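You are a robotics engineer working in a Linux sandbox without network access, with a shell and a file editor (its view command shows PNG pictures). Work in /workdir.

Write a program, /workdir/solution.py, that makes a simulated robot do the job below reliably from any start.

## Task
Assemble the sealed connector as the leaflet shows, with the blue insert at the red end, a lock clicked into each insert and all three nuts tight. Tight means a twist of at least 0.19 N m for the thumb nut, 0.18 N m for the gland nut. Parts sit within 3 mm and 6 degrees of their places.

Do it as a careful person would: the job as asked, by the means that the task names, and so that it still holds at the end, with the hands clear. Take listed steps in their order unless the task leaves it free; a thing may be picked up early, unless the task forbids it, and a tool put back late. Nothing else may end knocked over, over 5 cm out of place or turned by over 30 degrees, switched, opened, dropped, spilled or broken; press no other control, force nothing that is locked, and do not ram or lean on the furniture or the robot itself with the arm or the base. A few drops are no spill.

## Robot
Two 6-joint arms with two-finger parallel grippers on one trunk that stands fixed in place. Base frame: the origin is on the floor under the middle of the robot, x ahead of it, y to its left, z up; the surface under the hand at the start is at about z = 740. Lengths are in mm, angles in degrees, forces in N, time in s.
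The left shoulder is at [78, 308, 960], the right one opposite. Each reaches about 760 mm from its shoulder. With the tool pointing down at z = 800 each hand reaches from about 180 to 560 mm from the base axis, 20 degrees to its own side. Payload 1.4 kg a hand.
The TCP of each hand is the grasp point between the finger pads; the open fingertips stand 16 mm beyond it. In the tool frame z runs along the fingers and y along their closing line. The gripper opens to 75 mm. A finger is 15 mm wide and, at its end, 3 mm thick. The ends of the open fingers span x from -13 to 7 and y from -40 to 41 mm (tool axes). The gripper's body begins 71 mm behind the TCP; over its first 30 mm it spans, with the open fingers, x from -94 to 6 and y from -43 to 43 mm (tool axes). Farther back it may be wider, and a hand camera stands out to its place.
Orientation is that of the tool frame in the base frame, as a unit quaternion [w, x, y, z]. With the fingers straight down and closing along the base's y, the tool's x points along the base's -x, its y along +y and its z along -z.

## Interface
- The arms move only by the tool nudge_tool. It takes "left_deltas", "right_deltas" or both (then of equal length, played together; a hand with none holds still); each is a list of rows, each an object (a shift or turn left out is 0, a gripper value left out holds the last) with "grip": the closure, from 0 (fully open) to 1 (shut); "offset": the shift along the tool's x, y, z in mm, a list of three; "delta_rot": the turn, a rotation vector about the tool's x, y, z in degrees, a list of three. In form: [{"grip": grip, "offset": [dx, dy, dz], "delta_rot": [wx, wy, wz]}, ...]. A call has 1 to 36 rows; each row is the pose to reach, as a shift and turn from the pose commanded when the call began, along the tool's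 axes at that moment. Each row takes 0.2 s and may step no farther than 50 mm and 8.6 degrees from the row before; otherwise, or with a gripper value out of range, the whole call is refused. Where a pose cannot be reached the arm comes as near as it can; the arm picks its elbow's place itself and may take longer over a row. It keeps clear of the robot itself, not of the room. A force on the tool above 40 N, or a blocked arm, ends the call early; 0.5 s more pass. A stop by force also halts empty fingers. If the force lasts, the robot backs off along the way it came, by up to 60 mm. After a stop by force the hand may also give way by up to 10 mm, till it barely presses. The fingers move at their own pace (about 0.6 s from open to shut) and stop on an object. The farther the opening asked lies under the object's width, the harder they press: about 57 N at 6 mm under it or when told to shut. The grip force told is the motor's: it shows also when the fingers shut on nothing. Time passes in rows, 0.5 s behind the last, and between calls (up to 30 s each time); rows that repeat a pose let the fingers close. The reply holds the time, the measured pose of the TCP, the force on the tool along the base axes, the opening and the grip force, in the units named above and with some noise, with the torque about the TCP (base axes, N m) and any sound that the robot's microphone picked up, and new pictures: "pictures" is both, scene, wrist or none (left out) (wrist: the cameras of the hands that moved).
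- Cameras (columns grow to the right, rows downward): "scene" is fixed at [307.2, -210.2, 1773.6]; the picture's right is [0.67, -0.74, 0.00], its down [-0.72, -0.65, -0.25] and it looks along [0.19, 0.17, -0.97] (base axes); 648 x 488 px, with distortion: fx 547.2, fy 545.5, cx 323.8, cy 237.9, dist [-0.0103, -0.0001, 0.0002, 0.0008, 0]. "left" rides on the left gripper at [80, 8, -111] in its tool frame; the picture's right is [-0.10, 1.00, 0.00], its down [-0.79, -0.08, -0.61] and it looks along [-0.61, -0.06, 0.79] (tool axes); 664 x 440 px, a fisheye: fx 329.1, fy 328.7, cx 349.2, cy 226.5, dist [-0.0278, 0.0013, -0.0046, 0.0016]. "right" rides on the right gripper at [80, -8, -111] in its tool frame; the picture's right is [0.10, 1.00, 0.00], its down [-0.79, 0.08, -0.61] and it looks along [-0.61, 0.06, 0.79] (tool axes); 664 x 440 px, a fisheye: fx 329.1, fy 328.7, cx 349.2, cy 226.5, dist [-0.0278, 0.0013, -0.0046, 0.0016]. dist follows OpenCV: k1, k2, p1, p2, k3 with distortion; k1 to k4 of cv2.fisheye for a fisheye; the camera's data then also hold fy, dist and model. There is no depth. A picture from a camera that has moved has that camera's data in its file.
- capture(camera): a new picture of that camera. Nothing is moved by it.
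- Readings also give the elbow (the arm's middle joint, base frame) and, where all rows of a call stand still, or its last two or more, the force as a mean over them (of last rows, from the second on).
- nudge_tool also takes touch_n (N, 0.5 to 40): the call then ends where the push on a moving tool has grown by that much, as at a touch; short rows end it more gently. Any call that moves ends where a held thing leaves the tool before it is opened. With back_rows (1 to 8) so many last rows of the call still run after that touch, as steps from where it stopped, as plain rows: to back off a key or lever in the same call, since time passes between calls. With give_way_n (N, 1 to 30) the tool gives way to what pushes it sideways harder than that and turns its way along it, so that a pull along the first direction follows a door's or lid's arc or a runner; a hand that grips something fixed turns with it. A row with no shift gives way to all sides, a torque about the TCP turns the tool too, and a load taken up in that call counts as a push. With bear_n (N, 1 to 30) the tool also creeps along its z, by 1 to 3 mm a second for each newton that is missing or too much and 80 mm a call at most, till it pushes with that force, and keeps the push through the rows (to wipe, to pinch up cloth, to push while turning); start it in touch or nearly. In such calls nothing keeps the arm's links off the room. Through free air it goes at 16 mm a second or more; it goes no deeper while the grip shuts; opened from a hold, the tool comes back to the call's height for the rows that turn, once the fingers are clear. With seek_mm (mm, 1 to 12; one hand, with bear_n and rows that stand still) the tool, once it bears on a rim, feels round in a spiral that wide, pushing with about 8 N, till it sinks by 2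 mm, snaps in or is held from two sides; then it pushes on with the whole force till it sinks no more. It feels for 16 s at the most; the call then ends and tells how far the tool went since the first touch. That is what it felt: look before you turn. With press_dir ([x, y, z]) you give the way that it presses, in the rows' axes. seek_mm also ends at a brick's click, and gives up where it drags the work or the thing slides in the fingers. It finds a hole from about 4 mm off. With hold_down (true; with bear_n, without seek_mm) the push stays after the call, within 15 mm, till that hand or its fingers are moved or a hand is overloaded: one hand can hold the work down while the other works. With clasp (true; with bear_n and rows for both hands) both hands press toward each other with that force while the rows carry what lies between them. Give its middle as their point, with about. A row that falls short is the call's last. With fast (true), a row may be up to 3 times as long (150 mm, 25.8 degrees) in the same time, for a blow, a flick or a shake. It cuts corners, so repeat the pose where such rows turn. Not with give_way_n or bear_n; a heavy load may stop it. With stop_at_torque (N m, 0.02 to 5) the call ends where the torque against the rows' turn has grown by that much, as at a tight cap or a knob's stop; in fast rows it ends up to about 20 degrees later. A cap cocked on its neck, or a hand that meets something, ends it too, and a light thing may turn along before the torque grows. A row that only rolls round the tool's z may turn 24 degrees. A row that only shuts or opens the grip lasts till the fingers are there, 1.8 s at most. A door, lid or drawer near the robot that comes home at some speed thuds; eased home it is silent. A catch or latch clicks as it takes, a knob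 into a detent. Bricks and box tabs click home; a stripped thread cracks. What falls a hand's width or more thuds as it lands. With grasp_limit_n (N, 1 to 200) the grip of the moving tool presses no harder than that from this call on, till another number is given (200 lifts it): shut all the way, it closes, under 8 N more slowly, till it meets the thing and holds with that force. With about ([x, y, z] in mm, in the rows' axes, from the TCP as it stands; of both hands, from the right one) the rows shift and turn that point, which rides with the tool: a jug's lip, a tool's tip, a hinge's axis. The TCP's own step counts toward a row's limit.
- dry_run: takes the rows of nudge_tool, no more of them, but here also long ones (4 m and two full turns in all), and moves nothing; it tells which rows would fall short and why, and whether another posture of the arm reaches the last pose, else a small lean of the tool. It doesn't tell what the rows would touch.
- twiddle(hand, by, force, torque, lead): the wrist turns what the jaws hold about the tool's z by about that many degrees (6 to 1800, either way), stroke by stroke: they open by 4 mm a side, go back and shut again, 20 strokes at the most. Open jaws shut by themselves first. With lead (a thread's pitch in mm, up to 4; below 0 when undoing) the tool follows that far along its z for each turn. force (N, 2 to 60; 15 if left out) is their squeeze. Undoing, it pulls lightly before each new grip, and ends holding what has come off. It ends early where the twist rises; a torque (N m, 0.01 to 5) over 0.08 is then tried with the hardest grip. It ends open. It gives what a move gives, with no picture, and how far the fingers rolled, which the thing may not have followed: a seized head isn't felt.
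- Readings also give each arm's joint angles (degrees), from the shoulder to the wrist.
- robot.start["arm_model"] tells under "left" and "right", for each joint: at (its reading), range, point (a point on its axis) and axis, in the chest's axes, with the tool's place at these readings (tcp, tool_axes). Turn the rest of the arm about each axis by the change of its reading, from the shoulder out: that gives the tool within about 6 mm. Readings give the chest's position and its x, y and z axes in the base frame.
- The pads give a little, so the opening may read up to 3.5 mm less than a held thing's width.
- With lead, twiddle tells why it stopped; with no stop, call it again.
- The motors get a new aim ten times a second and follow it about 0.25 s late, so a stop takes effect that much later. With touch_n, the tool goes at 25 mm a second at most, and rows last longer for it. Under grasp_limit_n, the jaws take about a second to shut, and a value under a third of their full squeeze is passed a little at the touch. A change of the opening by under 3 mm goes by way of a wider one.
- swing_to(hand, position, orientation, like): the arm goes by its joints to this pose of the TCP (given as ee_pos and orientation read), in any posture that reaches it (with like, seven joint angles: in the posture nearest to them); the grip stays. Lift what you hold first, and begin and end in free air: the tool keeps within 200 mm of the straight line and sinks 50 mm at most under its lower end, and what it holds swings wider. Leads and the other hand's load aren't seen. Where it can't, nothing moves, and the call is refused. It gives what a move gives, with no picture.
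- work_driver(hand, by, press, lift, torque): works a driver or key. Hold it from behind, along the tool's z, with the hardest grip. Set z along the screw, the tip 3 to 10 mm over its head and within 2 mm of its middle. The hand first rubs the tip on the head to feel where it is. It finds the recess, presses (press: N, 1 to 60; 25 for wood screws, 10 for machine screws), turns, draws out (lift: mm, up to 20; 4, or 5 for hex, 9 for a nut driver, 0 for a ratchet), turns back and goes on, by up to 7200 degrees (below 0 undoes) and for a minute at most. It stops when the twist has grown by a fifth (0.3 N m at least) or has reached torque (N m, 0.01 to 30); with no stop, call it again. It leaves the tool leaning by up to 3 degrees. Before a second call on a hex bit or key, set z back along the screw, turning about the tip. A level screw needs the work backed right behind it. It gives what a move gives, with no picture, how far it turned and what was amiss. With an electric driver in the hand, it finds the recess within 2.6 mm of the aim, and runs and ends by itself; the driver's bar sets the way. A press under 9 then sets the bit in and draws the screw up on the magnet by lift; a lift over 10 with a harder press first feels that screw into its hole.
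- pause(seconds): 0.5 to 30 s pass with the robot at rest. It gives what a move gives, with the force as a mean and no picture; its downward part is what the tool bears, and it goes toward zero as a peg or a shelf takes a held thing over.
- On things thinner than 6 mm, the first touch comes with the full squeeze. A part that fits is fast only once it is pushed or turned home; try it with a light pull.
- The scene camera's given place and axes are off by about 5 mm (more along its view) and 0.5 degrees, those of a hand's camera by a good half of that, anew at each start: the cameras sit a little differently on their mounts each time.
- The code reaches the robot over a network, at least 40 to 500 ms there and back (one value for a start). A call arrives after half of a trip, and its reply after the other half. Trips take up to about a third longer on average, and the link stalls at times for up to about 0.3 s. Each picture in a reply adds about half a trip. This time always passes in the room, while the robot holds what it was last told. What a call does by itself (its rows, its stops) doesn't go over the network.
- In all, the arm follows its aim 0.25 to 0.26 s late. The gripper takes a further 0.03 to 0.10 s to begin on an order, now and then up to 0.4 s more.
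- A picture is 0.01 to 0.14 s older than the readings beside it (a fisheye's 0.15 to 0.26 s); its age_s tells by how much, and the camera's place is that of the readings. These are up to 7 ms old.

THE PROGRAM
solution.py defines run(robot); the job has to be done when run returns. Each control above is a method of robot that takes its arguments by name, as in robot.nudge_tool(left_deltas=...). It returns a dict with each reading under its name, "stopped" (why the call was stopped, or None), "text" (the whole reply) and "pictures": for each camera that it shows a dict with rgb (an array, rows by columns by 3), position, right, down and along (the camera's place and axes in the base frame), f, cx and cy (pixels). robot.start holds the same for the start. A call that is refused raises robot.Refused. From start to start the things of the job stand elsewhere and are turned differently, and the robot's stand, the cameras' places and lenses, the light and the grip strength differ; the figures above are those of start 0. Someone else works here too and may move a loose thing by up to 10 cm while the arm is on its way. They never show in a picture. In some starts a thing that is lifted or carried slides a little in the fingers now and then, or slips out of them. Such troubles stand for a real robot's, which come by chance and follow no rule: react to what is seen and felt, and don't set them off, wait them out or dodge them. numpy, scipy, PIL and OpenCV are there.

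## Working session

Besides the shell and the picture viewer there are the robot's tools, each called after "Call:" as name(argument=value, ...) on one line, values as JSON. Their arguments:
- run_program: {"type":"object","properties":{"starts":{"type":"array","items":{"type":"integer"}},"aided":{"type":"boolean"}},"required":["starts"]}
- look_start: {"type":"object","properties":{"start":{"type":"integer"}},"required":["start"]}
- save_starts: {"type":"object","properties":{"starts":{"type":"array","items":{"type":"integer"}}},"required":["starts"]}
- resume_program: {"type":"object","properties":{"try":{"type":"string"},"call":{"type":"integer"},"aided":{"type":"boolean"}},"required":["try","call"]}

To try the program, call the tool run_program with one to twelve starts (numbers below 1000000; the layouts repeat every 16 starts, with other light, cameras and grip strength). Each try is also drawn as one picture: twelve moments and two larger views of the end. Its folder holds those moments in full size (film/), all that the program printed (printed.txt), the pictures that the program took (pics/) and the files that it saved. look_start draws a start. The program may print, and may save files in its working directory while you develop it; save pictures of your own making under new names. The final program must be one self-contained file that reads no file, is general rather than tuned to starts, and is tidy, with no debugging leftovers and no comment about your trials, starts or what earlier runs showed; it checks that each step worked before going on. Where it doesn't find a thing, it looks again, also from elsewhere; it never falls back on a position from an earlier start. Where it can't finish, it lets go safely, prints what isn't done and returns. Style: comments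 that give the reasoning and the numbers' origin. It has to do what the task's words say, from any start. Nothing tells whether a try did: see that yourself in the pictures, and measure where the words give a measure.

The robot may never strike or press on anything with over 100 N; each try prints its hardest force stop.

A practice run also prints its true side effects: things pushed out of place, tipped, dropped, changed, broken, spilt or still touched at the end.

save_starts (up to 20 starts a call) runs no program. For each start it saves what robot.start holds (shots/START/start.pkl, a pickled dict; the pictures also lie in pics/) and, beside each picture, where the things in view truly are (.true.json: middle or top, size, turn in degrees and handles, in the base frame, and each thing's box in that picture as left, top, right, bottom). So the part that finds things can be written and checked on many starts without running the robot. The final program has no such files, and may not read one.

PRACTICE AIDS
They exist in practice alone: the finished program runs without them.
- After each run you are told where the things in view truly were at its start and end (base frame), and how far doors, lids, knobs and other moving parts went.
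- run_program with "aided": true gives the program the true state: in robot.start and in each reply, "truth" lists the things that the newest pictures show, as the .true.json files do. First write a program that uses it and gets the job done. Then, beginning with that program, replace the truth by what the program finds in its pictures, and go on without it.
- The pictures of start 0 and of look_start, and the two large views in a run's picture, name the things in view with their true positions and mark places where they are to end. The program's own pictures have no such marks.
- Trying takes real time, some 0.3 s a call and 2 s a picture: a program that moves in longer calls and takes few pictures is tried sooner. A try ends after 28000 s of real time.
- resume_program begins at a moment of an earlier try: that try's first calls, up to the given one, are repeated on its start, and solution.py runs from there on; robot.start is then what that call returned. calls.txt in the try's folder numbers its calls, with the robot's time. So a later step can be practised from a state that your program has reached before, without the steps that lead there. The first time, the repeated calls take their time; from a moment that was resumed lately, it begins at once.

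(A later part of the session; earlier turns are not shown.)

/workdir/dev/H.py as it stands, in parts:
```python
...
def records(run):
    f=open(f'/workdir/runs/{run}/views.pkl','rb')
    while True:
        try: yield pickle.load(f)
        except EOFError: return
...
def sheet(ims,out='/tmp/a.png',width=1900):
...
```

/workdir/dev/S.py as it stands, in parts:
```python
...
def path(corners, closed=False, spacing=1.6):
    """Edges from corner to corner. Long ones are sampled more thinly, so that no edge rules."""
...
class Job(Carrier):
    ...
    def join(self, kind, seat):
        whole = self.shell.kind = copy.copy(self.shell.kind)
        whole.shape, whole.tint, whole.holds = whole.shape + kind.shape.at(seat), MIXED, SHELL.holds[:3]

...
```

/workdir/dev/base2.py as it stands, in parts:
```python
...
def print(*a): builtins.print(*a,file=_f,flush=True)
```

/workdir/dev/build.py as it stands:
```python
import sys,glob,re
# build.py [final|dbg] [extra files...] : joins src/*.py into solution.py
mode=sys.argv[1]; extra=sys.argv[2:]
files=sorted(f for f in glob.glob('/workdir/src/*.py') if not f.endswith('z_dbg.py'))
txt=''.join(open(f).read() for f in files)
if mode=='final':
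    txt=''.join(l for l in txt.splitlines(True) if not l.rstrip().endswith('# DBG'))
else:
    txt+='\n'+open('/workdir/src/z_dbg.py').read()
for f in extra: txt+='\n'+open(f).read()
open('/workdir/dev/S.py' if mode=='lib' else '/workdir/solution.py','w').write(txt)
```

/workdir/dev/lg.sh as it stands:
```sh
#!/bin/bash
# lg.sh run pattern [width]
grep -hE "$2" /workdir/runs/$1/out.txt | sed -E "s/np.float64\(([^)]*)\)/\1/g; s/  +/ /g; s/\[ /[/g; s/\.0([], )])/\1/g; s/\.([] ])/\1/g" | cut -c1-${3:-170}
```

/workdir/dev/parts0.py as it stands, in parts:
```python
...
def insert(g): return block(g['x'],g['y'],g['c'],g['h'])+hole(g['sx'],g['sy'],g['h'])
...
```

```bash
cd /workdir; grep -h -B2 -A1 "seek_mm" runs/02[6-9]_*/out.txt runs/030*/out.txt runs/031*/out.txt | sed -E "s/np.float64\(([^)]*)\)/\1/g; s/  +/ /g; s/\[ /[/g" | cut -c1-520; sed -n 650,658p runs/031_start8/calls.txt | cut -c1-400
```

```text
[770] r 3 at [298. -12.4 835. ] err [0.3 0.4 2.4 -0.2 0.1 0.1] F [-0.5 -0.1 3.1] w 32.7 
[770] DOWN 75.0 [-0.4 0.2 77.4] [-0.5 -0.1 3.1]
[771] r 2 at [295.7 -11.4 829. ] err [-2.3 1. -5.9 -0.9 -0.1 0.4] F [0.8 0.2 8.2] w 32.7 {'bear_n': 8, 'seek_mm': 4, 'press_dir': [0.09557762933892922, 0.008058096198560497, 0.9953893629407564]} the right tool went since the first touch: [-0.9, -0.3, -6.2] | stopped in row 2 (right hand): it sank and bears again, or is held from two sides; the commanded pose is now the measured one
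[771] SEEK [-0.9 -2. 71.5] [0.8 0.2 8.2]
--
[733] r 3 at [291. 6.7 780.5] err [0.5 0.4 2.5 0.1 0. -0.2] F [-1.1 0.4 4.1] w 50.7 
[733] DOWN 18.5 [-0.4 0.5 21. ] [-1.1 0.4 4.1]
[734] r 2 at [291.2 7.2 775.3] err [0.2 0.5 -5.2 -0.8 -0. 0.3] F [-1.2 1.4 6.7] w 50.7 {'bear_n': 8, 'seek_mm': 4, 'press_dir': [0.12391575634733379, -0.06519224845101873, 0.9901489060089744]} the right tool went since the first touch: [0.0, 0.1, -5.6] | stopped in row 2 (right hand): it sank and bears again, or is held from two sides; the commanded pose is now the measured one
[734] SEEK [-0.6 0.7 15.8] [-1.2 1.4 6.7]
--
[779] r 3 at [288.5 67.2 839.8] err [-0.2 -1.1 3.5 0.2 -0.1 0.1] F [0.5 1.3 8.9] w 24.8 
[779] DOWN 75.5 [-63. -0.2 79. ] [0.5 1.3 8.9]
[780] r 2 at [288.5 69.8 832.8] err [-0. 2.6 -7. -1.1 0.7 -0.3] F [-0.1 -0.6 8. ] w 24.8 {'bear_n': 8, 'seek_mm': 4, 'press_dir': [0.1801900656220926, -0.05780911168326757, 0.981931589703426]} the right tool went since the first touch: [-0.3, 2.3, -7.9] | stopped in row 2 (right hand): it sank and bears again, or is held from two sides; the commanded pose is now the measured one
[780] SEEK [-65.3 -0.4 71.9] [-0.1 -0.6 8. ]
--
[930] r 3 at [297.3 -49. 839.4] err [1.3 0.3 4.3 -0.1 0.2 0. ] F [0.3 -0.5 11.2] w 23.2 
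[930] DOWN 75.5 [63.6 1.1 79.8] [0.3 -0.5 11.2]
[931] r 2 at [296.2 -47.5 839.6] err [-1.1 1.5 0.2 0.1 -0.1 -0. ] F [-0.1 -0.7 8.5] w 23.2 {'bear_n': 8, 'seek_mm': 4, 'press_dir': [0.19556063718553832, -0.06772146636519376, 0.9783505712048899]} the right tool went since the first touch: [0.1, 0.6, 0.0]
[931] SEEK [62.1 -0.1 80. ] [-0.1 -0.7 8.5]
[932] r 2 at [296.7 -47.8 839.7] err [0.5 -0.3 0.1 0.5 -0.1 -0.1] F [-0. -0.5 8.3] w 23.2 {'bear_n': 8, 'seek_mm': 4, 'press_dir': [0.19729460187719605, -0.06679937760190499, 0.9780657867557359]} the right tool went since the first touch: [0.0, 0.4, 0.0]
[932] SEEK [62.3 0.5 80.1] [-0. -0.5 8.3]
--
[652] r 3 at [356. -114.1 835.8] err [1. -1.4 3.3 -0.1 0.1 0.2] F [0.2 -0.4 9.4] w 32.2 
[652] DOWN 75.0 [1.7 -0.2 78.4] [0.2 -0.4 9.4]
[653] r 2 at [356.1 -113.9 835.7] err [0.1 0.1 -0.1 1. -0.6 0.8] F [-0.3 -0.6 8.7] w 32.2 {'bear_n': 8, 'seek_mm': 4, 'press_dir': [0.2872830945929395, -0.022093540264343858, 0.9575908829138319]} the right tool went since the first touch: [0.1, 0.7, 0.0]
[653] SEEK [1.5 0.3 78.3] [-0.3 -0.6 8.7]
[654] r 2 at [356.1 -113.2 835.7] err [0. 0.7 0.1 -0.1 0.5 -0. ] F [-0.3 -0.3 8.7] w 32.2 {'bear_n': 8, 'seek_mm': 4, 'press_dir': [0.30431133758932355, -0.032154733996447915, 0.9520297699632163]} the right tool went since the first touch: [0.1, 0.7, -0.1]
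[654] SEEK [0.9 0.6 78.3] [-0.3 -0.3 8.7]
650 1321.8 s nudge_tool
651 1323.1 s nudge_tool
652 1324.4 s nudge_tool
653 1341.3 s nudge_tool
654 1358.2 s nudge_tool
655 1359.6 s nudge_tool
656 1362.1 s nudge_tool
657 1367.6 s nudge_tool
658 1369.3 s nudge_tool
```

```bash
cd /workdir; grep -n -A14 "^\[656\] CONFIRM" runs/031_start8/out.txt | cut -c1-420; grep -c "joint 6 at its end" runs/031*/out.txt; grep -h "at its end" runs/031*/out.txt | cut -c1-400 | awk 'NR%4==1' | head -12
```

```text
1073:[656] CONFIRM shell 0.8 [-1.5 -3.4  1.4 -0.2 -0.4  0.3] TRUE [360.0, -113.0, 780.0] yaw -48.0 tilt 0 foot 740.0
1074-[657] r 18 at [314.4  20.8 871.2] err [-0.4 -1.4 -1.9 -0.2 -0.1 -0.1] F [ 1.5  2.2 -0.2] w 32.2  
1075-[658] r 8 at [299.5  46.6 853.4] err [-0.7 -3.  55.2 -1.7  0.  -6.8] F [ 0.  -0.2  0.8] w 32.2  right hand out of reach, approached as far as the arm can: row 5 (row 5: joint 6 at its end (1 is at the shoulder); short by 20.0 mm and 3.0 degrees)
1076-[658] SETBACK fit the gland nut the right arm was stopped on its way
1077-[659] r 18 at [358.3 -85.  879.4] err [ 0.   2.   0.2  0.1 -0.1  0.5] F [1.8 1.9 1.2] w 32.2  
1078-[660] r 5 at [364.1 -93.8 870.9] err [0.4 1.5 1.8 0.2 0.2 0.4] F [-0.5  0.6  0.8] w 32.2  
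1079-[660] view 131
1080-[660] CONFIRM shell 0.82 [ 1.   0.2 -0.3  0.2 -0.1 -0.2] TRUE [360.0, -113.0, 780.0] yaw -48.0 tilt 0 foot 740.0
1081-[661] r 18 at [315.6  22.2 870.8] err [ 1.2 -0.2 -2.2 -0.2 -0.5 -0.2] F [-0.6 -0.2 -0.9] w 32.2  
1082-[662] r 8 at [301.9  48.1 851.5] err [ 1.7 -1.5 53.2 -1.6 -0.1 -6.7] F [ 0.3 -0.3  0.6] w 32.2  right hand out of reach, approached as far as the arm can: row 5 (row 5: joint 6 at its end (1 is at the shoulder); short by 17.0 mm and 2.0 degrees)
1083-[662] SETBACK fit the gland nut the right arm was stopped on its way
1084-[663] r 18 at [357.2 -88.  877.3] err [-2.  -0.4 -1.9  0.  -0.2  0.6] F [-1.3 -0.8 -1. ] w 32.2  
1085-[664] r 5 at [362.9 -97.3 868.7] err [-1.6 -1.4 -0.4  0.1  0.   0.5] F [ 0.2 -0.5  1. ] w 32.2  
1086-[664] view 132
1087-[664] CONFIRM shell 0.82 [ 0.1 -0.1  0.6 -0.   0.1  0. ] TRUE [360.0, -113.0, 780.0] yaw -48.0 tilt 0 foot 740.0
runs/031_start0/out.txt:0
runs/031_start1/out.txt:0
runs/031_start3/out.txt:0
runs/031_start4/out.txt:0
runs/031_start6/out.txt:6
runs/031_start8/out.txt:6
[935] r 18 at [ 375.8 -284.6  868.1] err [-14.9 -14.1  69.4  -5.    2.5 -28.3] F [-1.  -0.3 -0.8] w 23.2  right hand out of reach, approached as far as the arm can: row 15 (row 15: joint 6 at its end (1 is at the shoulder); short by 14.0 mm and 5.0 degrees)
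[943] r 18 at [ 365.4 -285.5  871.2] err [-15.3 -15.   72.5  -5.3   2.4 -28.3] F [-0.2 -1.1  0.7] w 23.2  right hand out of reach, approached as far as the arm can: row 15 (row 15: joint 6 at its end (1 is at the shoulder); short by 14.0 mm and 5.0 degrees)
[666] r 8 at [301.4  46.7 850.2] err [ 1.2 -2.9 52.  -1.8 -0.2 -6.8] F [ 0.6 -0.4  0.2] w 32.2  right hand out of reach, approached as far as the arm can: row 5 (row 5: joint 6 at its end (1 is at the shoulder); short by 15.0 mm and 2.0 degrees)
```

```bash
cd /workdir; cat src/d_parts.py; cd dev; ./lg.sh 031_start8 "^\[6(3[5-9]|4[0-9]|5[0-2])\] (PICK|CONFIRM|HAND|SHELL|view|DOWN)" 200
```

```text
# The hand in its tool frame, from the task's figures and from the fingers' outline in pictures.
FULL_OPENING = 75.0
PAD = np.array([1.0, 0.0, 10.0])   # middle of the fingers' ends, 6 mm from the tip and from either side


def fingers(opening):
    """Each finger is a triangular plate that thickens from 2.5 mm at its tip to 24 mm at its root."""
    return sum((shape.at(shift(0, side * opening / 2, 0)) for side, shape in FINGER.items()), Shape())


FINGER = {side: solid([(x, side * y, z) for z, back, thick in ((16, -5, 2.5), (-8, -29, 7.5))
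                       for x in (7, back) for y in (0, thick)])
          + solid([(x, side * y, z) for z, back, thick in ((-8, -29, 7.5), (-46, -68, 24), (-71, -90, 24))
                   for x in (7, back) for y in (0, thick)]) for side in (-1, 1)}
PALM = solid([(x, y, z) for x in (-94, 7) for y in (-43, 43) for z in (-58, -101)])
CAMERA = solid([(x, y, z) for x in (7, 94) for y in (-22, 22) for z in (-97, -130)])
HAND_BULK = np.vstack([(PALM + CAMERA).skin(30), fingers(FULL_OPENING).corners])


# What the camera sees of the fully open fingers: outer edge, back edge, inner edge of the tip, tip.
FINGER_OUTLINE = sum((path([(x, side * y, z) for x, y, z in edge], spacing=spacing) for side in (-1, 1)
                      for edge, spacing in (([(6.5, 41.4, 14), (6.5, 45.1, -7)], 1.6),
                                            ([(6.5, 46.9, -13), (6.5, 58.15, -40)], 1.6),
                                            ([(-9.5, 37.8, 12), (-45.5, 40.55, -24)], 1.6),
                                            ([(-3.5, 37.75, 16), (4.5, 37.7, 16)], 1.6),
                                            ([(7.1, 38.1, 16), (7.1, 39.5, 16)], 0.3))), Shape())


class Kind:
    """A kind of part. Its frame has the origin in the middle of its underside and z up.

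    tint: log of red and of blue over green, as against the table, or GREY.
    holds: (yaw of the closing line from the y axis, width, place of the pads).
    floor: how low the fingers may reach on it, so that they clear what it is fitted to.
    turns: the turns about z that leave it the same.
    tumbles: the turns from upright that it can rest in; perch: how high it may stand on a holder.
    """

    def __init__(self, name, shape, tint, holds, floor, turns=(0, 180), tumbles=(), perch=0):
        self.name, self.shape, self.tint, self.holds = name, shape, tint, holds
        self.floor, self.turns, self.perch = floor, turns, perch
        self.size, self.middle = np.ptp(shape.corners, axis=0), shape.corners.mean(0)
        self.middle[2] = self.size[2] / 2
        self.tread = Shape(shape.solids).skin(max(6, self.size.max() / 12))
        self.rests = [np.eye(4)]
        for T in (turn(*angles) for angles in tumbles):
            corners = apply(T, shape.corners)
            self.rests.append(shift(*-apply(T, self.middle)[:2], -corners[:, 2].min()) @ T)


# The parts' measures come from fitting these shapes to close pictures of them.
POCKETS = (-36.0, -12.0, 12.0, 36.0)   # along the shell's x, from the red end
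STUDS = (-64.0, 64.0)
DECK, COLLAR, STUD_TOP = 16.0, 26.0, 80.5   # heights on the shell
ROUND = range(0, 360, 15)
FLAT_SIDE, NARROW_SIDE = (0, 90, 0), (90, 0, 0)
RED, GREY, BARE, MIXED = (1.02, -0.02), "grey or white", "bare table", "anything but table"

SHELL = Kind("shell",
             block(88, 28, 0, 2, foot=False) + block(76, 27, 2, DECK, foot=False)
             + row_of(path([(0, -27, 2), (0, 27, 2)]), (-76, 76))
             + block(49, 18.45, DECK, COLLAR) + row_of(hole(9.68, 15.18, COLLAR), POCKETS)
             + row_of(drum(2.85, DECK + 2, STUD_TOP, rims=False) + ring(2.85, STUD_TOP), STUDS),
             GREY, [(0, 56, (x, 0, 10)) for x in (0, -20, 20)] + [(90, 4.6, (0, 0, 22))], 4.5, turns=(0,))
INSERTS = [Kind(colour + " insert", block(9.42, 14.89, 2.6, 36.1) + hole(2.7, 10, 36.1)
                + solid(oblong(7.5, 13, 0) + oblong(9.3, 14.8, 2.6)), tint,
                [(0, 30, (0, 0, 30)), (90, 19, (0, 0, 30))], 25, tumbles=(FLAT_SIDE, NARROW_SIDE))
           for colour, tint in (("blue", (-0.53, 0.62)), ("white", GREY),   # the leaflet's order
                                ("green", (-0.69, -0.47)), ("yellow", (0.11, -1.19)))]
LOCK = Kind("lock", block(3.77, 11.76, 10.5, 20) + block(2.42, 10, 2.4, 11, foot=False)
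            + drum(2.4, -10, 10, rims=False).at(shift(0, 0, 2.4) @ turn(90, 0, 0)), RED,
            [(0, 24, (0, 0, 16)), (90, 8, (0, 0, 16))], 11.5, tumbles=(FLAT_SIDE,), perch=7)
GASKET = Kind("gasket",
              row_of(solid(oblong(12.55, 25.95, 0) + oblong(12.55, 25.95, 4.55)), (-62.35, 62.35))
              + sum((solid(oblong(74.9, 3.32, 0) + oblong(74.9, 3.32, 4.55)).at(shift(0, y, 0))
                     for y in (-22.63, 22.63)), Shape())
              + sum((hole(74.9, 25.95, z) + hole(49.8, 19.3, z) for z in (0, 4.55)), Shape())
              + row_of(hole(3.7, 3.7, 4.55), STUDS), (0.55, -0.52),
              [(0, 52, (x, 0, 0)) for x in (0, -20, 20)], 0.7, perch=12)
HOOD = Kind("hood", block(74.8, 25.85, 0, 45.3) + row_of(hole(3.5, 3.5, 45.3), STUDS)
            + drum(11, 45.3, 56.5) + ring(7.4, 56.5), GREY,
            [(0, 52, (0, 0, 30))] + [(yaw, 22, (0, 0, 54)) for yaw in (45, 90, 135)], 15,
            tumbles=(NARROW_SIDE,))
THUMB_NUT = Kind("thumb nut", drum(7, 0, 4, rims=False) + drum(12.95, 4, 13.9) + ring(2.95, 13.9), GREY,
                 [(yaw, 26, (0, 0, 7)) for yaw in ROUND[:12]], 2.5, turns=ROUND)
GLAND_NUT = Kind("gland nut", drum(17, 0, 12.3) + drum(15.45, 12.3, 17.8) + ring(5.65, 17.8), GREY,
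                 [(yaw, 34, (0, 0, 7)) for yaw in ROUND[:12]], 2.5, turns=ROUND)

# The job in the leaflet's order: each kind with its seat on the shell. All seats are measured.
PLUGS = ([(kind, shift(x, 0, 6)) for kind, x in zip(INSERTS, POCKETS)]
         + [(LOCK, shift(x, 0, 31.5)) for x in POCKETS])
COVERS = [(GASKET, shift(0, 0, DECK)), (HOOD, shift(0, 0, DECK + GASKET.size[2]))]
NUTS = [(THUMB_NUT, shift(x, 0, 67)) for x in STUDS] + [(GLAND_NUT, shift(0, 0, 67))]
STEPS = PLUGS + COVERS + NUTS
[640] view 125
[640] SHELL 0.78 413 [0.4 -0.2 -0.2 0 0 -0.6] [353 -113] -48
[640] PICK gland nut right cost 3 pitch 15 w 34 at [290 -192 738] 1 to [354 -114 808] 42
[641] view 126
[641] CONFIRM gland nut 0.86 [-0.5 0 -0.2 -0 0.3 -0 ] TRUE [296, -193, 749] yaw 33 tilt 0 foot 740.0
[647] view 127
[647] HAND 0.7 0.68 141 [-1.1 -0.2 -2.1] [-0.3 -1.1 0.1] 32.2
[648] view 128
[648] HAND 0.62 0.64 144 [0.2 -0.1 -0.4] [-0.3 -0.1 0.1] 32.2
[648] SHELL 0.73 576 [-0.7 1.3 -1.1 0.1 -1.1 -0.1] [353 -113] -48
[649] view 129
[649] HAND 0.61 0.62 144 [0.1 0 -0.3] [-0.1 0.5 0 ] 32.2
[649] SHELL 0.76 525 [1.3 0.2 -0.4 -0 0.1 -0 ] [354 -112] -48
[651] DOWN 78 [1.5 -0.3 79.1] [-0.3 -0.6 1.9]
[652] DOWN 75 [1.7 -0.2 78.4] [0.2 -0.4 9.4]
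```

```bash
cd /workdir/dev; cat show.py; ./lg.sh 031_start6 "^\[9(1[0-9]|2[0-9]|3[0-3])\] (PICK|CONFIRM|HAND|SHELL|view|DOWN|SEEK)" 200; tail -c 2500 ../runs/031_start6/printed.txt
```

```text
import sys
from H import *
# show.py run scale box|- idx...
run,scale,box=sys.argv[1],float(sys.argv[2]),sys.argv[3]
idx=[int(i) for i in sys.argv[4:]]
ims=[]
for i,v in enumerate(records(run)):
    if i in idx:
        im=cv2.imdecode(v['data']['rgb'],1)[:,:,::-1]
        if box!='-': x0,y0,x1,y1=map(int,box.split(',')); im=im[y0:y1,x0:x1]
        im=cv2.resize(im,None,fx=scale,fy=scale,interpolation=cv2.INTER_CUBIC); cv2.putText(im,str(i),(3,14),0,.5,(0,255,255),1); ims.append(im)
sheet(ims,width=1600)
[916] view 213
[916] SHELL 0.79 569 [-0.1 -0.5 -0.6 0.2 -0.1 -0.8] [298 17] -93
[916] PICK thumb nut right cost 1.5 pitch 10 w 26 at [428 -60 740] 0 to [294 -47 810] 56
[918] view 214
[918] CONFIRM thumb nut 0.8 [1.5 0.3 -0.2 0 0.4 0 ] TRUE [426, -56, 747] yaw -86 tilt 0 foot 740.0
[924] view 215
[924] HAND 0.96 0.94 55 [-0.1 -0.1 -0.2] [0 0.8 -0 ] 23.2
[925] view 216
[925] HAND 0.94 0.94 55 [0.1 -0 -0.1] [0 0.3 -0 ] 23.2
[925] SHELL 0.72 504 [0.9 2.1 -2.1 -0.1 -0.2 -0.3] [298 17] -94
[926] view 217
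[926] HAND 0.97 0.97 56 [0.1 0 -0.1] [-0 0.1 0 ] 23.2
[926] SHELL 0.72 466 [-0.1 0 -0.2 -0 0.2 0.1] [300 16] -94
[928] DOWN 81.5 [64 0.6 82.3] [-1.1 -0.7 0 ]
[929] DOWN 78.5 [63.1 0.6 80.5] [-1.8 -1.1 0.8]
[930] DOWN 75.5 [63.6 1.1 79.8] [0.3 -0.5 11.2]
[931] SEEK [62.1 -0.1 80 ] [-0.1 -0.7 8.5]
[932] SEEK [62.3 0.5 80.1] [-0 -0.5 8.3]
fit the green insert: no good grip on the green insert was found
fit the green insert: no good grip on the green insert was found
fit the green insert: the fingers did not close on the green insert
fit the green insert: the fingers did not close on the green insert
fit the thumb nut: the thumb nut does not go down
fit the thumb nut: the right arm was stopped on its way
fit the thumb nut: the right arm was stopped on its way
fit the thumb nut: the right arm was stopped on its way
fit the thumb nut: the right arm was stopped on its way
fit the thumb nut: the right arm was stopped on its way
the right arm was stopped on its way
Not done: fit the thumb nut; tighten the thumb nut; fit the gland nut; tighten the gland nut
```

```bash
cd /workdir/dev; export OMP_NUM_THREADS=1; cat > /tmp/t1.py <<'EOF'
import sys; sys.path.insert(0,'/workdir/dev')
from H import *
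ims=[]
for run,idx in (('031_start8',(128,129,130)),('031_start6',(216,217,218))):
  for i,v in enumerate(records(run)):
    if i in idx:
        im=cv2.imdecode(v['data']['rgb'],1)[:,:,::-1][120:330,230:470]
        im=cv2.resize(im,None,fx=2.2,fy=2.2,interpolation=cv2.INTER_CUBIC); cv2.putText(im,str(i),(3,14),0,.5,(0,255,255),1); ims.append(im)
        print(run,i,[(t['name'],t['centre'],t['yaw'],t['tilt']) for t in v['truth'] if t['name'].split()[0] in('gland','thumb','shell','hood')])
sheet(ims,width=1620)
EOF
python /tmp/t1.py
```

```text
031_start8 128 [('thumb nut', [317.0, -65.0, 814.0], -58.0, 0), ('thumb nut', [403.0, -161.0, 814.0], -95.0, 0), ('gland nut', [360.0, -115.0, 847.0], -45.0, 1)]
031_start8 129 [('thumb nut', [317.0, -65.0, 814.0], -58.0, 0), ('thumb nut', [403.0, -161.0, 814.0], -95.0, 0), ('gland nut', [359.0, -111.0, 829.0], -46.0, 1)]
031_start8 130 [('thumb nut', [317.0, -65.0, 814.0], -58.0, 0), ('thumb nut', [403.0, -160.0, 814.0], -95.0, 0), ('gland nut', [372.0, -96.0, 863.0], -42.0, 24)]
031_start6 216 [('thumb nut', [292.0, -47.0, 849.0], -56.0, 1), ('gland nut', [321.0, -244.0, 749.0], -82.0, 0)]
031_start6 217 [('thumb nut', [293.0, -47.0, 831.0], -56.0, 1), ('gland nut', [321.0, -244.0, 749.0], -82.0, 0)]
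031_start6 218 [('thumb nut', [296.0, 30.0, 853.0], -58.0, 15), ('thumb nut', [301.0, 81.0, 814.0], -109.0, 0), ('gland nut', [321.0, -244.0, 749.0], -82.0, 0)]
```

View /tmp/a.png

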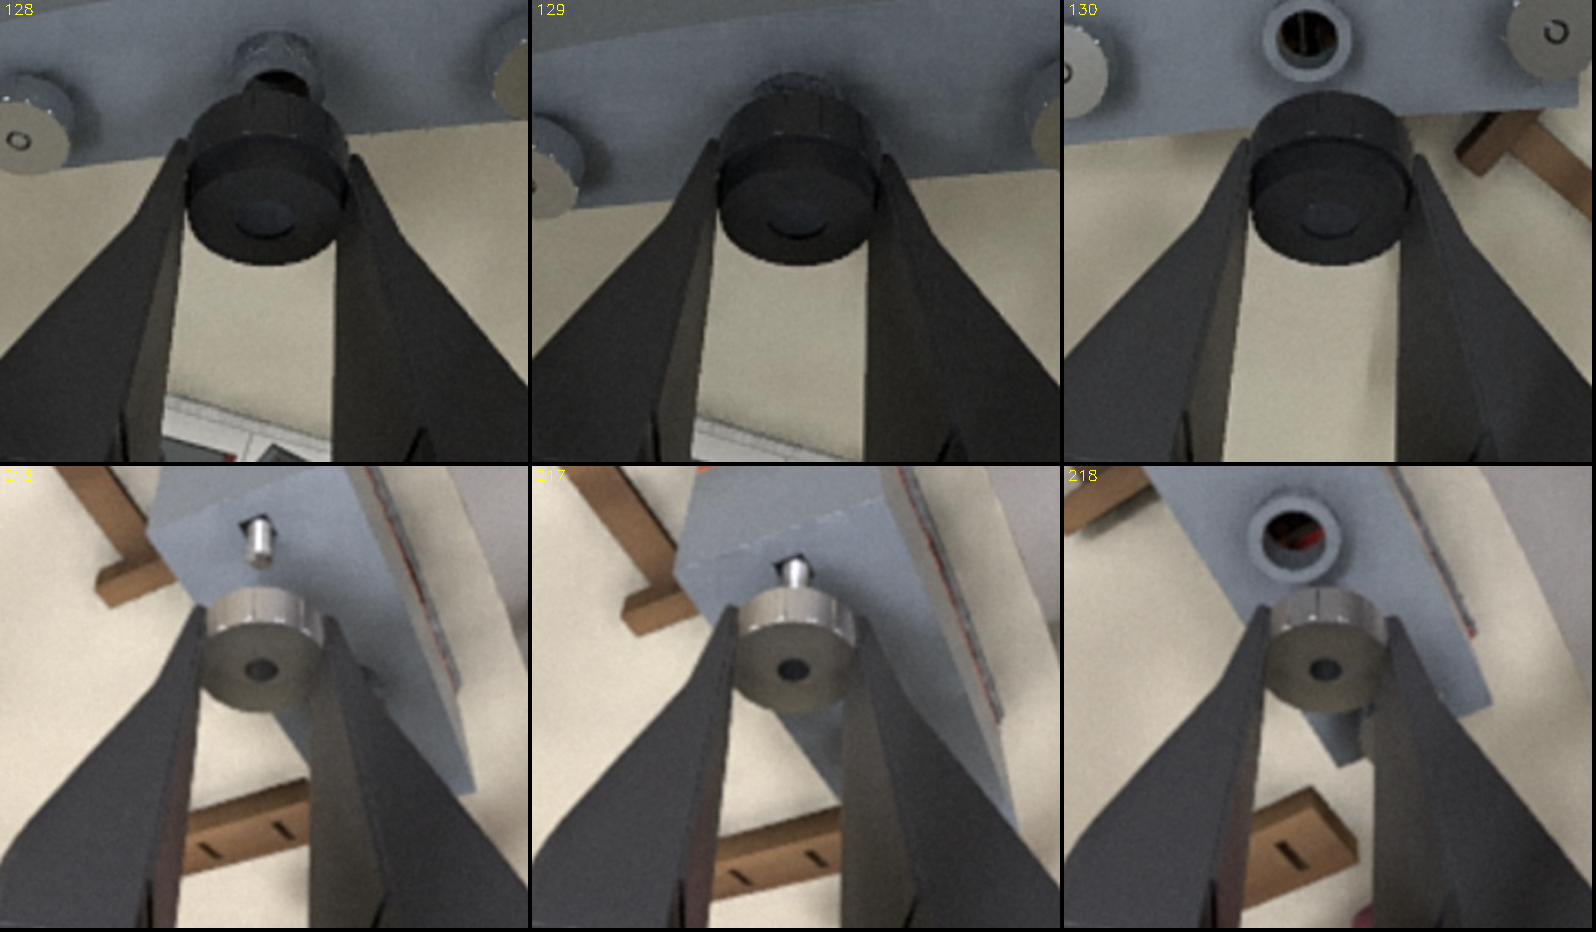

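```bash
cd /workdir/dev; cat > /tmp/t2.py <<'EOF'
import re,glob
for f in sorted(glob.glob('/workdir/runs/0[23]*/out.txt')):
    if int(f.split('/')[3][:3])<23: continue
    cur=None; out=[]
    for l in open(f):
        l=re.sub(r'np.float64\(([^)]*)\)',r'\1',l); l=re.sub(r' +',' ',l).replace('[ ','[').replace(' ]',']').strip()
        m=re.match(r'\[\d+\] (PICK|TASK) (.*)',l)
        if m:
            if out and 'nut' in cur: print(f.split('/')[3],cur[:34],' | '.join(out))
            out=[]; cur=m.group(2)
        m=re.match(r'\[\d+\] (DOWN|SEEK|WIGGLE) ([\d.]+ )?\[(.*?)\] \[(.*?)\]',l)
        if m and cur: out.append(('S ' if m.group(1)!='DOWN' else '')+m.group(3)+' f'+m.group(4).split()[-1])
    if out and cur and 'nut' in cur: print(f.split('/')[3],cur[:34],' | '.join(out))
EOF
python /tmp/t2.py; grep -h "seek_mm" ../runs/02[6-9]*/*.txt ../runs/030*/*.txt | grep -v "^ " | cut -c1-300 | head
```

```text
031_start3 thumb nut right cost 1.5 pitch 10  -64.3 -0.1 81.2 f-0.4 | -64.4 -0.3 78.8 f-0.3 | -64.6 1. 76.5 f0.6 | -65.1 0.5 72.2 f-0.6 | -64.8 0.7 70.8 f2.3
031_start3 thumb nut right cost 1.2 pitch 5 w 64.8 -0.2 81.4 f0.6 | 64.7 -0.3 79.9 f4.6 | 63.8 0.1 75.6 f-0.8 | 63.5 -0.4 72.3 f1.9 | 63.6 0. 71.7 f7.4
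031_start3 gland nut right cost 1.4 pitch 5 w -0.6 0.3 78.3 f-0.3 | -0.4 0.2 77.4 f3.1 | S -0.9 -2. 71.5 f8.2
031_start6 thumb nut right cost 1.6 pitch 10  -63.4 0.1 81.9 f-0.7 | -63.2 -0. 79.9 f2.2 | -63. -0.2 79. f8.9 | S -65.3 -0.4 71.9 f8.
031_start6 thumb nut right cost 1.5 pitch 10  64. 0.6 82.3 f0. | 63.1 0.6 80.5 f0.8 | 63.6 1.1 79.8 f11.2 | S 62.1 -0.1 80. f8.5 | S 62.3 0.5 80.1 f8.3
031_start8 thumb nut right cost 1.4 pitch 10  -64.3 0.1 81.4 f0. | -63.7 0.6 77.7 f-0.2 | -64.1 0. 74.1 f0.6 | -64.7 0.2 72.6 f3.5 | -64.6 -0.1 71.9 f10.
031_start8 thumb nut right cost 1.4 pitch 10  63.7 -0.7 80.6 f0. | 63.7 -0.3 78.2 f0. | 64.3 -0.5 74.9 f0.2 | 63.8 0.1 72.3 f1.6 | 63.9 -0.2 71.8 f6.5
031_start8 gland nut right cost 3.0 pitch 15  1.5 -0.3 79.1 f1.9 | 1.7 -0.2 78.4 f9.4 | S 1.5 0.3 78.3 f8.7 | S 0.9 0.6 78.3 f8.7
```

```bash
cd /workdir/dev; for r in 025_start2 025_start5 025_start7 025_start8 026_start5 027_start2 028_start8 029_start7 030_start5; do echo "== $r"; ./lg.sh $r "DOWN|SEEK|WIG|seek|CAUGHT|SETBACK.*down" 230 | tail -14; done | cut -c1-230 | head -120; grep -n -A32 "def thread" ../runs/025_start2/solution.py | tail -22;  grep -n -A18 "def wiggle" ../runs/025_start2/solution.py
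```

```text
== 025_start2
[900] DOWN 75 77 [1.3 -0.2 5.8] 0
[901] DOWN 72 76.3 [1.1 -1.7 10.1] 0
[902] DOWN 73.3 76.4 [0.7 -0.3 8.5] 1
[903] DOWN 73.4 76.6 [1.1 0 7.9] 2
[904] DOWN 73.6 76.5 [1.1 -1.1 10.3] 3
[905] DOWN 73.5 76.5 [0.2 -1 7.9] 4
[906] SETBACK fit the gland nut the gland nut does not go down
[927] DOWN 81 81.5 [0.1 0.1 0.6] 0
[928] DOWN 78 78.2 [0.2 0.5 -0.3] 0
[929] DOWN 75 77.5 [0.3 -0.2 5.6] 0
[930] DOWN 74.5 77.3 [0.8 0.8 8.8] 1
[931] DOWN 74.3 72.5 [1.7 0.4 0 ] 2
[932] DOWN 71.3 71.8 [0.3 0.1 2.2] 0
[933] DOWN 69 71.4 [2.2 0.9 7 ] 0
== 025_start5
[355] DOWN 56.8 56.6 [-0.9 0.4 -1.8] 0
[356] DOWN 44.8 44.2 [0.6 -0.6 -1.6] 0
[357] DOWN 32.8 32.4 [0.5 -0.1 -1.2] 0
[358] DOWN 20.8 21.4 [-0.9 0.5 1.6] 0
[359] DOWN 17.8 20.6 [-2.3 -1.4 4.5] 0
[374] DOWN 84.5 83.8 [-0.8 -0.5 0.3] 0
[375] DOWN 81.5 81.3 [-1.1 -0.5 0.7] 0
[376] DOWN 78.5 79.6 [-0.2 0.3 5.4] 0
[377] DOWN 75.5 79 [0.8 0.7 12.6] 0
[378] DOWN 76 78.9 [0.4 -1.4 13.3] 1
[379] DOWN 75.9 78.8 [1.2 -0.7 14.9] 2
[380] DOWN 75.8 78.9 [0.7 -0.2 11.9] 3
[381] DOWN 75.9 79 [2 -0.5 14.1] 4
[382] SETBACK fit the thumb nut the thumb nut does not go down
== 025_start7
[398] DOWN 63.5 66.9 [-0.6 -1.6 6.6] 0
[399] DOWN 63.9 63.4 [0.8 0 -2.4] 1
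[400] DOWN 60.9 61 [-0.3 -0.3 -1.3] 0
[401] DOWN 57.9 58.1 [0.1 0 -1.4] 0
[402] DOWN 45.9 46.2 [0.3 -0.2 -2 ] 0
[403] DOWN 33.9 35.7 [0.9 -0.4 -2.2] 0
[404] DOWN 21.9 22.6 [1 0.9 0.7] 0
[405] DOWN 18.9 21.5 [1.3 0.5 4 ] 0
[418] DOWN 84.5 85 [1.7 0.3 -0.5] 0
[419] DOWN 81.5 82 [-0.3 0.2 -1 ] 0
[420] DOWN 78.5 79.1 [-0.5 -0.9 0.2] 0
[421] DOWN 75.5 76.1 [-0.2 -0.9 0.6] 0
[422] DOWN 72.5 72.2 [-0.3 -0.4 0.4] 0
[423] DOWN 70 71.9 [0.2 1.6 4 ] 0
== 025_start8
[409] DOWN 63.5 64.7 [0.3 1.2 4.2] 0
[410] DOWN 60.5 59.9 [0.6 1.2 -1.7] 0
[411] DOWN 57.5 56.9 [-0.5 -1 -1.6] 0
[412] DOWN 45.5 44.7 [-1 0 0.3] 0
[413] DOWN 33.5 33.4 [-1 -0.9 1.6] 0
[414] DOWN 21.5 22.3 [-1.2 -1.4 4 ] 0
[415] DOWN 18.5 20.8 [-0.2 -2.1 10.4] 0
[416] DOWN 17.6 20.4 [-1.6 -2.5 13.8] 0
[432] DOWN 84.5 84.3 [0.1 0.3 0.3] 0
[433] DOWN 81.5 80.9 [0.5 -0.3 0.1] 0
[434] DOWN 78.5 78.8 [-0.1 0.2 0 ] 0
[435] DOWN 75.5 74.1 [-0.3 1 -0.5] 0
[436] DOWN 72.5 72.5 [-0.2 0.5 2.5] 0
[437] DOWN 70 71.7 [0.1 -1 8.5] 0
== 026_start5
== 027_start2
== 028_start8
== 029_start7
== 030_start5
1750-            for y in (65, -65):
1751-                if arm.slack(tool(top + 20, y)) > 2:
1752-                    self.travel(arm, tool(top + 20, y), look=True)
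1753-                    self.measure()
1754-                    seen.append(self.shell.pose)
1755-            self.shell.pose = between(seen[0], seen[-1], 0.5)
1756-            self.travel(arm, tool(top + 20))
1757-            settle(arm, tool(top + 4))
1758-        else:
1759-            self.travel(arm, tool(top + 18), look=True)
1760-            self.measure()
1761-            settle(arm, tool(top + 4), look=True)
1762-            self.measure()
1763-        settle(arm, tool(top + 4))
1764-        aim, lap = top + 4, 0
1765-        while hold.firm:
1766-            z = (inv(self.shell.pose) @ hold.place)[2, 3]
1767-            log('DOWN', round(aim, 1), round(z, 1), arm.force.round(1), lap)  # DBG
1768-            if z < aim + 2.3 or arm.force[2] < 2:
1769-                if aim <= end:
1770-                    return
1771-                step = min(aim - end, 12 if end + 12 < aim < 58 else 3)   # the studs thicken at about 67
1541:def wiggle(arm, T, lap):
1542-    """Two laps of a widening spiral round T. The arm is softest across its reach, so widest that way."""
1543-    out = np.r_[T[:2, 3] - arm.base[:2], 0] / norm(T[:2, 3] - arm.base[:2])
1544-    across, centre, poses = np.cross([0, 0, 1], out), T[:3, 3], []
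1545-    for u in 2 * lap + np.arange(1, 17) / 8:
1546-        sway = out * (0.6 + 0.4 * u) * math.cos(math.tau * u) + across * (1 + u) * math.sin(math.tau * u)
1547-        yaw = min(2, 0.6 * u) * math.sin(1.5 * math.tau * u)
1548-        poses.append(shift(*centre + sway) @ turn(0, 0, yaw) @ shift(*-centre) @ T)
1549-    arm.follow(poses + [T] * 2)
1550-
1551-
1552-def bear(arm, T, force, sink=0.0, most=20.0):
1553-    """Aim ever deeper under T till the hand pushes with that force or a lock clicks. Returns how deep."""
1554-    arm.heard = ""
1555-    while arm.force[2] < force and sink < most and not arm.heard:
1556-        sink += 3
1557-        if not arm.follow([raised(T, -sink)] * 2):
1558-            break
1559-    return sink
```

```bash
cd /workdir/runs; for r in 026_start5 027_start2 028_start8 029_start7 030_start5; do echo "== $r"; ls $r; done 2>&1 | head -40; cat 026_start5/printed.txt | cut -c1-300 | head -40; sed -n '/^def run/,$p' 030_start5/solution.py | head -50; cat 030_start5/printed.txt | cut -c1-260 | head -40
```

```text
== 026_start5
calls.txt
film
film.png
out.txt
printed.txt
solution.py
== 027_start2
calls.txt
film
film.png
out.txt
printed.txt
solution.py
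== 028_start8
calls.txt
film
film.png
out.txt
printed.txt
solution.py
== 029_start7
calls.txt
film
film.png
out.txt
pics
printed.txt
solution.py
== 030_start5
calls.txt
film
film.png
out.txt
pics
printed.txt
solution.py
def run(robot):
    f=open('out.txt','w')
    def show(r,tag):
        print(tag, r['left_ee_pos'], 'F',r['left_wrist_force'], [l for l in r['text'].split('\n') if l.startswith(('heard','stopped'))], file=f, flush=True)
    show(robot.nudge_tool(left_deltas=[{"grip":1}]*2),'shut')
    show(robot.nudge_tool(left_deltas=[{"offset":[0,0,12]}]*2),'near')
    for i in range(14):
        r=robot.nudge_tool(left_deltas=[{"offset":[0,0,2]}]*2); show(r,i)
        if r['left_wrist_force'][2]>13: break
    f.close()
```

```bash
cd /workdir/runs; for r in 026_start5 027_start2 028_start8 029_start7; do echo "== $r"; sed -n '/^def run/,$p' $r/solution.py | cut -c1-220| head -24;  cat $r/out.txt | cut -c1-330 | head -12; tail -n 12 $r/calls.txt | head -12 | tr '\n' ';' | cut -c1-400; echo; done
```

```text
== 026_start5
def run(robot):
    f=open('out.txt','w')
    print(robot.start['right_ee_pos'], file=f)
    r=robot.nudge_tool(right_deltas=[{"offset":[0,0,0]}]*4, bear_n=8, seek_mm=4)
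    print('\n'.join(l for l in r['text'].split('\n') if not l.startswith(('left','chest'))), file=f)
    f.close()
[322.1, -127.4, 836.4]
time_s: 731.7
right_ee_pos: [319.7, -123.6, 829.3]
right_orientation: [0.032, -0.256, 0.966, -0.008]
right_wrist_force: [1.3, 0.4, 2.2]
right_mean force: [0.48, -0.48, 8.05]
right_ft_torque: [0.0, 0.11, 0.0]
right_grip_width: 23.2
right_gripper_force: 50.0
right_joint angles: [34.6, 24.1, 0.0, 110.5, 42.2, 92.1, 4.9]
right_elbow: [165.0, -227.0, 1201.1]
right joints allow a turn about the tool's z of: [120.0, -130.0]
366 704.3 s nudge_tool;367 705.4 s nudge_tool;368 706.4 s nudge_tool;369 707.4 s nudge_tool;370 708.7 s nudge_tool;371 713.1 s nudge_tool;372 713.9 s nudge_tool;373 716.7 s nudge_tool;374 719.2 s nudge_tool;375 720.4 s nudge_tool;376 721.5 s nudge_tool;377 731.7 s nudge_tool;

== 027_start2
def run(robot):
    f=open('out.txt','w')
    print(robot.start['right_ee_pos'], file=f)
    r=robot.nudge_tool(right_deltas=[{"offset":[0,0,0]}]*4, bear_n=8, seek_mm=4)
    print('\n'.join(l for l in r['text'].split('\n') if not l.startswith(('left','chest'))), file=f)
    f.close()
[426.6, -160.8, 834.4]
time_s: 1603.8
right_ee_pos: [425.2, -159.4, 828.8]
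right_orientation: [-0.021, 0.634, 0.772, 0.036]
right_wrist_force: [2.5, 1.1, 3.5]
right_mean force: [0.13, -1.19, 8.14]
right_ft_torque: [-0.27, 0.26, -0.03]
right_grip_width: 32.7
right_gripper_force: 49.7
right_joint angles: [12.7, 31.3, 0.0, 101.0, 45.9, 85.5, 91.6]
right_elbow: [212.9, -265.0, 1185.8]
right joints allow a turn about the tool's z of: [20.0, -220.0]
890 1576.7 s nudge_tool;891 1577.7 s nudge_tool;892 1579.1 s nudge_tool;893 1580.2 s nudge_tool;894 1581.2 s nudge_tool;895 1582.6 s nudge_tool;896 1586.4 s nudge_tool;897 1589.4 s nudge_tool;898 1592.3 s nudge_tool;899 1593.5 s nudge_tool;900 1594.7 s nudge_tool;901 1603.8 s nudge_tool;

== 028_start8
def run(robot):
    f=open('out.txt','w')
    print(robot.start['right_ee_pos'], file=f)
    r=robot.nudge_tool(right_deltas=[{"offset":[0,0,0]}]*4, bear_n=8, seek_mm=4)
    print('\n'.join(l for l in r['text'].split('\n') if not l.startswith(('left','chest'))), file=f)
    f.close()
[331.3, -97.9, 831.4]
time_s: 663.8
right_ee_pos: [340.3, -91.5, 781.1]
right_orientation: [0.078, -0.697, 0.71, 0.059]
right_wrist_force: [0.2, -0.1, 0.5]
right_mean force: [-1.15, -0.35, 6.56]
right_ft_torque: [0.04, 0.02, -0.02]
right_grip_width: 50.8
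right_gripper_force: 49.7
right_joint angles: [38.5, 29.6, 0.0, 114.5, 27.6, 82.4, -49.9]
right_elbow: [178.1, -205.9, 1189.8]
right joints allow a turn about the tool's z of: [180.0, -60.0]
302 632.0 s nudge_tool;303 636.0 s nudge_tool;304 638.5 s nudge_tool;305 640.9 s nudge_tool;306 642.2 s nudge_tool;307 643.5 s nudge_tool;308 644.8 s nudge_tool;309 646.2 s nudge_tool;310 647.5 s nudge_tool;311 648.8 s nudge_tool;312 650.1 s nudge_tool;313 663.8 s nudge_tool;

== 029_start7
def run(robot):
    f=open('out.txt','w')
    def show(r,tag):
        T=r.get('truth') or []
        sh=[t['yaw'] for t in T if t['name']=='connector shell']
        n=[t['yaw'] for t in T if t['name']=='thumb nut' and t['centre'][2]>800]
        print(tag, 'F',r.get('right_mean force'), 'tz',r['right_ft_torque'][2], 'roll',r['right_joint angles'][6], 'w', r['right_grip_width'], 'shell',sh,'rel',[(a-sh[0])%360 for a in n] if sh else n, [l for l in r['text
    r=robot.nudge_tool(right_deltas=[{"offset":[0,0,8]}]*3)
    while r['right_wrist_force'][2]<28:
        r=robot.nudge_tool(right_deltas=[{"offset":[0,0,2]}]*3)
    for i in range(28):
        r=robot.nudge_tool(right_deltas=[{"delta_rot":[0,0,2]}]*3, pictures='wrist'); show(r,i)
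    f.close()
0 F [3.98, -1.66, 29.19] tz 0.1 roll 55.1 w 24.4 shell [-94.0] rel [237.0] []
1 F [1.47, -2.9, 27.9] tz 0.05 roll 56.6 w 24.4 shell [-94.0] rel [235.0] []
2 F [1.45, -3.0, 28.86] tz 0.18 roll 58.3 w 24.4 shell [-94.0] rel [233.0] []
3 F [2.58, -2.38, 29.0] tz 0.13 roll 60.1 w 24.4 shell [-94.0] rel [231.0] []
4 F [2.97, -2.76, 29.7] tz 0.16 roll 62.0 w 24.4 shell [-94.0] rel [229.0] []
5 F [4.03, -3.72, 29.65] tz 0.18 roll 63.8 w 24.4 shell [-94.0] rel [227.0] []
6 F [3.6, -3.99, 29.87] tz 0.18 roll 65.8 w 24.4 shell [-94.0] rel [225.0] []
7 F [0.33, -4.1, 27.86] tz 0.2 roll 67.0 w 24.4 shell [-94.0] rel [224.0] []
8 F [0.72, -5.27, 27.68] tz 0.27 roll 68.6 w 24.4 shell [-94.0] rel [222.0] []
9 F [3.37, -4.44, 28.99] tz 0.25 roll 71.2 w 24.4 shell [-94.0] rel [219.0] []
10 F [1.48, -5.0, 28.29] tz 0.31 roll 72.5 w 24.4 shell [-94.0] rel [218.0] []
11 F [1.97, -4.43, 29.02] tz 0.33 roll 74.3 w 24.4 shell [-94.0] rel [216.0] []
555 1184.3 s nudge_tool;556 1185.9 s nudge_tool;557 1187.6 s nudge_tool;558 1189.2 s nudge_tool;559 1190.7 s nudge_tool;560 1192.3 s nudge_tool;561 1193.8 s nudge_tool;562 1195.4 s nudge_tool;563 1197.0 s nudge_tool;564 1198.5 s nudge_tool;565 1200.0 s nudge_tool;566 1201.6 s nudge_tool;
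```

```bash
cd /workdir/runs; for r in 023_* 024_* 025_* 031_*; do echo $r $(stat -c '%y' $r/start.pkl $r/out.txt $r/film.png $r/solution.py 2>/dev/null| cut -c12-19 | tr '\n' ' ') $(tail -1 $r/calls.txt); done; nproc; free -g
```

```text
023_start2 15:58:30 16:09:51 00:00:00 15:58:29 149 456.6 s nudge_tool
023_start4 15:58:30 16:17:30 00:00:00 15:58:29 364 843.7 s nudge_tool
023_start5 15:58:30 16:20:57 00:00:00 15:58:29 500 918.5 s nudge_tool
023_start7 15:58:25 16:12:18 00:00:00 15:58:24 195 639.1 s nudge_tool
024_start7 16:37:10 16:37:10 00:00:00 16:37:09 144 45.2 s dry_run
025_start2 17:21:40 18:17:01 00:00:00 17:21:39 1012 1819.8 s nudge_tool
025_start5 17:21:40 17:59:56 00:00:00 17:21:39 546 1336.7 s nudge_tool
025_start7 17:21:39 18:00:35 00:00:00 17:21:38 582 1284.3 s nudge_tool
025_start8 17:21:42 18:12:50 00:00:00 17:21:39 748 1882.0 s nudge_tool
031_start0 20:26:09 21:08:01 00:00:00 20:26:07 1003 1720.0 s nudge_tool
031_start1 20:26:08 21:03:28 00:00:00 20:26:07 596 1558.9 s nudge_tool
031_start3 20:26:09 21:17:36 00:00:00 20:26:07 853 1751.6 s nudge_tool
031_start4 20:26:09 21:07:23 00:00:00 20:26:07 928 1705.4 s nudge_tool
031_start6 20:26:41 21:15:42 00:00:00 20:26:40 946 1794.9 s nudge_tool
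031_start8 20:26:41 21:08:40 00:00:00 20:26:40 677 1432.7 s nudge_tool
2
               total        used        free      shared  buff/cache   available
Mem:               3           0           3           0           0           3
Swap:              0           0           0
```

```bash
cd /workdir/dev; ./lg.sh 031_start0 "FOUND|SETBACK|TASK fit the lock" 150 | head -50
```

```text
[26] FOUND hood [(0.95, 526, -282, 742, 0)]
[26] FOUND blue insert [(0.94, 694, 20, 739, 1)]
[26] FOUND white insert [(0.64, 511, -384, 747, 90), (0.54, 308, -300, 744, 90)]
[26] FOUND green insert [(0.93, 679, 120, 740, 0)]
[26] FOUND yellow insert [(0.99, 393, 28, 741, 0)]
[26] FOUND gland nut [(0.65, 311, -285, 745, 0), (0.33, 737, -247, 742, 0)]
[26] FOUND gasket [(0.98, 426, -119, 747, 7)]
[26] FOUND thumb nut [(0.85, 392, -251, 743, 0), (0.85, 396, -341, 741, 0), (0.49, 754, 28, 741, 0)]
[26] FOUND lock [(0.9, 461, 111, 747, 0), (0.89, 562, 209, 740, 0), (0.89, 632, 137, 744, 90), (0.87, 553, 118, 747, 1), (0.36, 468, 126, 732, 0)]
[230] TASK fit the lock 0
[273] TASK fit the lock 0
[320] TASK fit the lock 0
[362] TASK fit the lock 0
[514] SETBACK fit the lock no good grip on the lock was found
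[517] TASK fit the lock 1
[526] SETBACK fit the lock the fingers did not close on the lock
[528] TASK fit the lock 2
[537] SETBACK fit the lock the fingers did not close on the lock
[539] TASK fit the lock 3
[691] SETBACK fit the lock no good grip on the lock was found
[694] TASK fit the lock 4
[846] SETBACK fit the lock no good grip on the lock was found
[849] TASK fit the lock 5
[1001] SETBACK fit the lock no good grip on the lock was found
```

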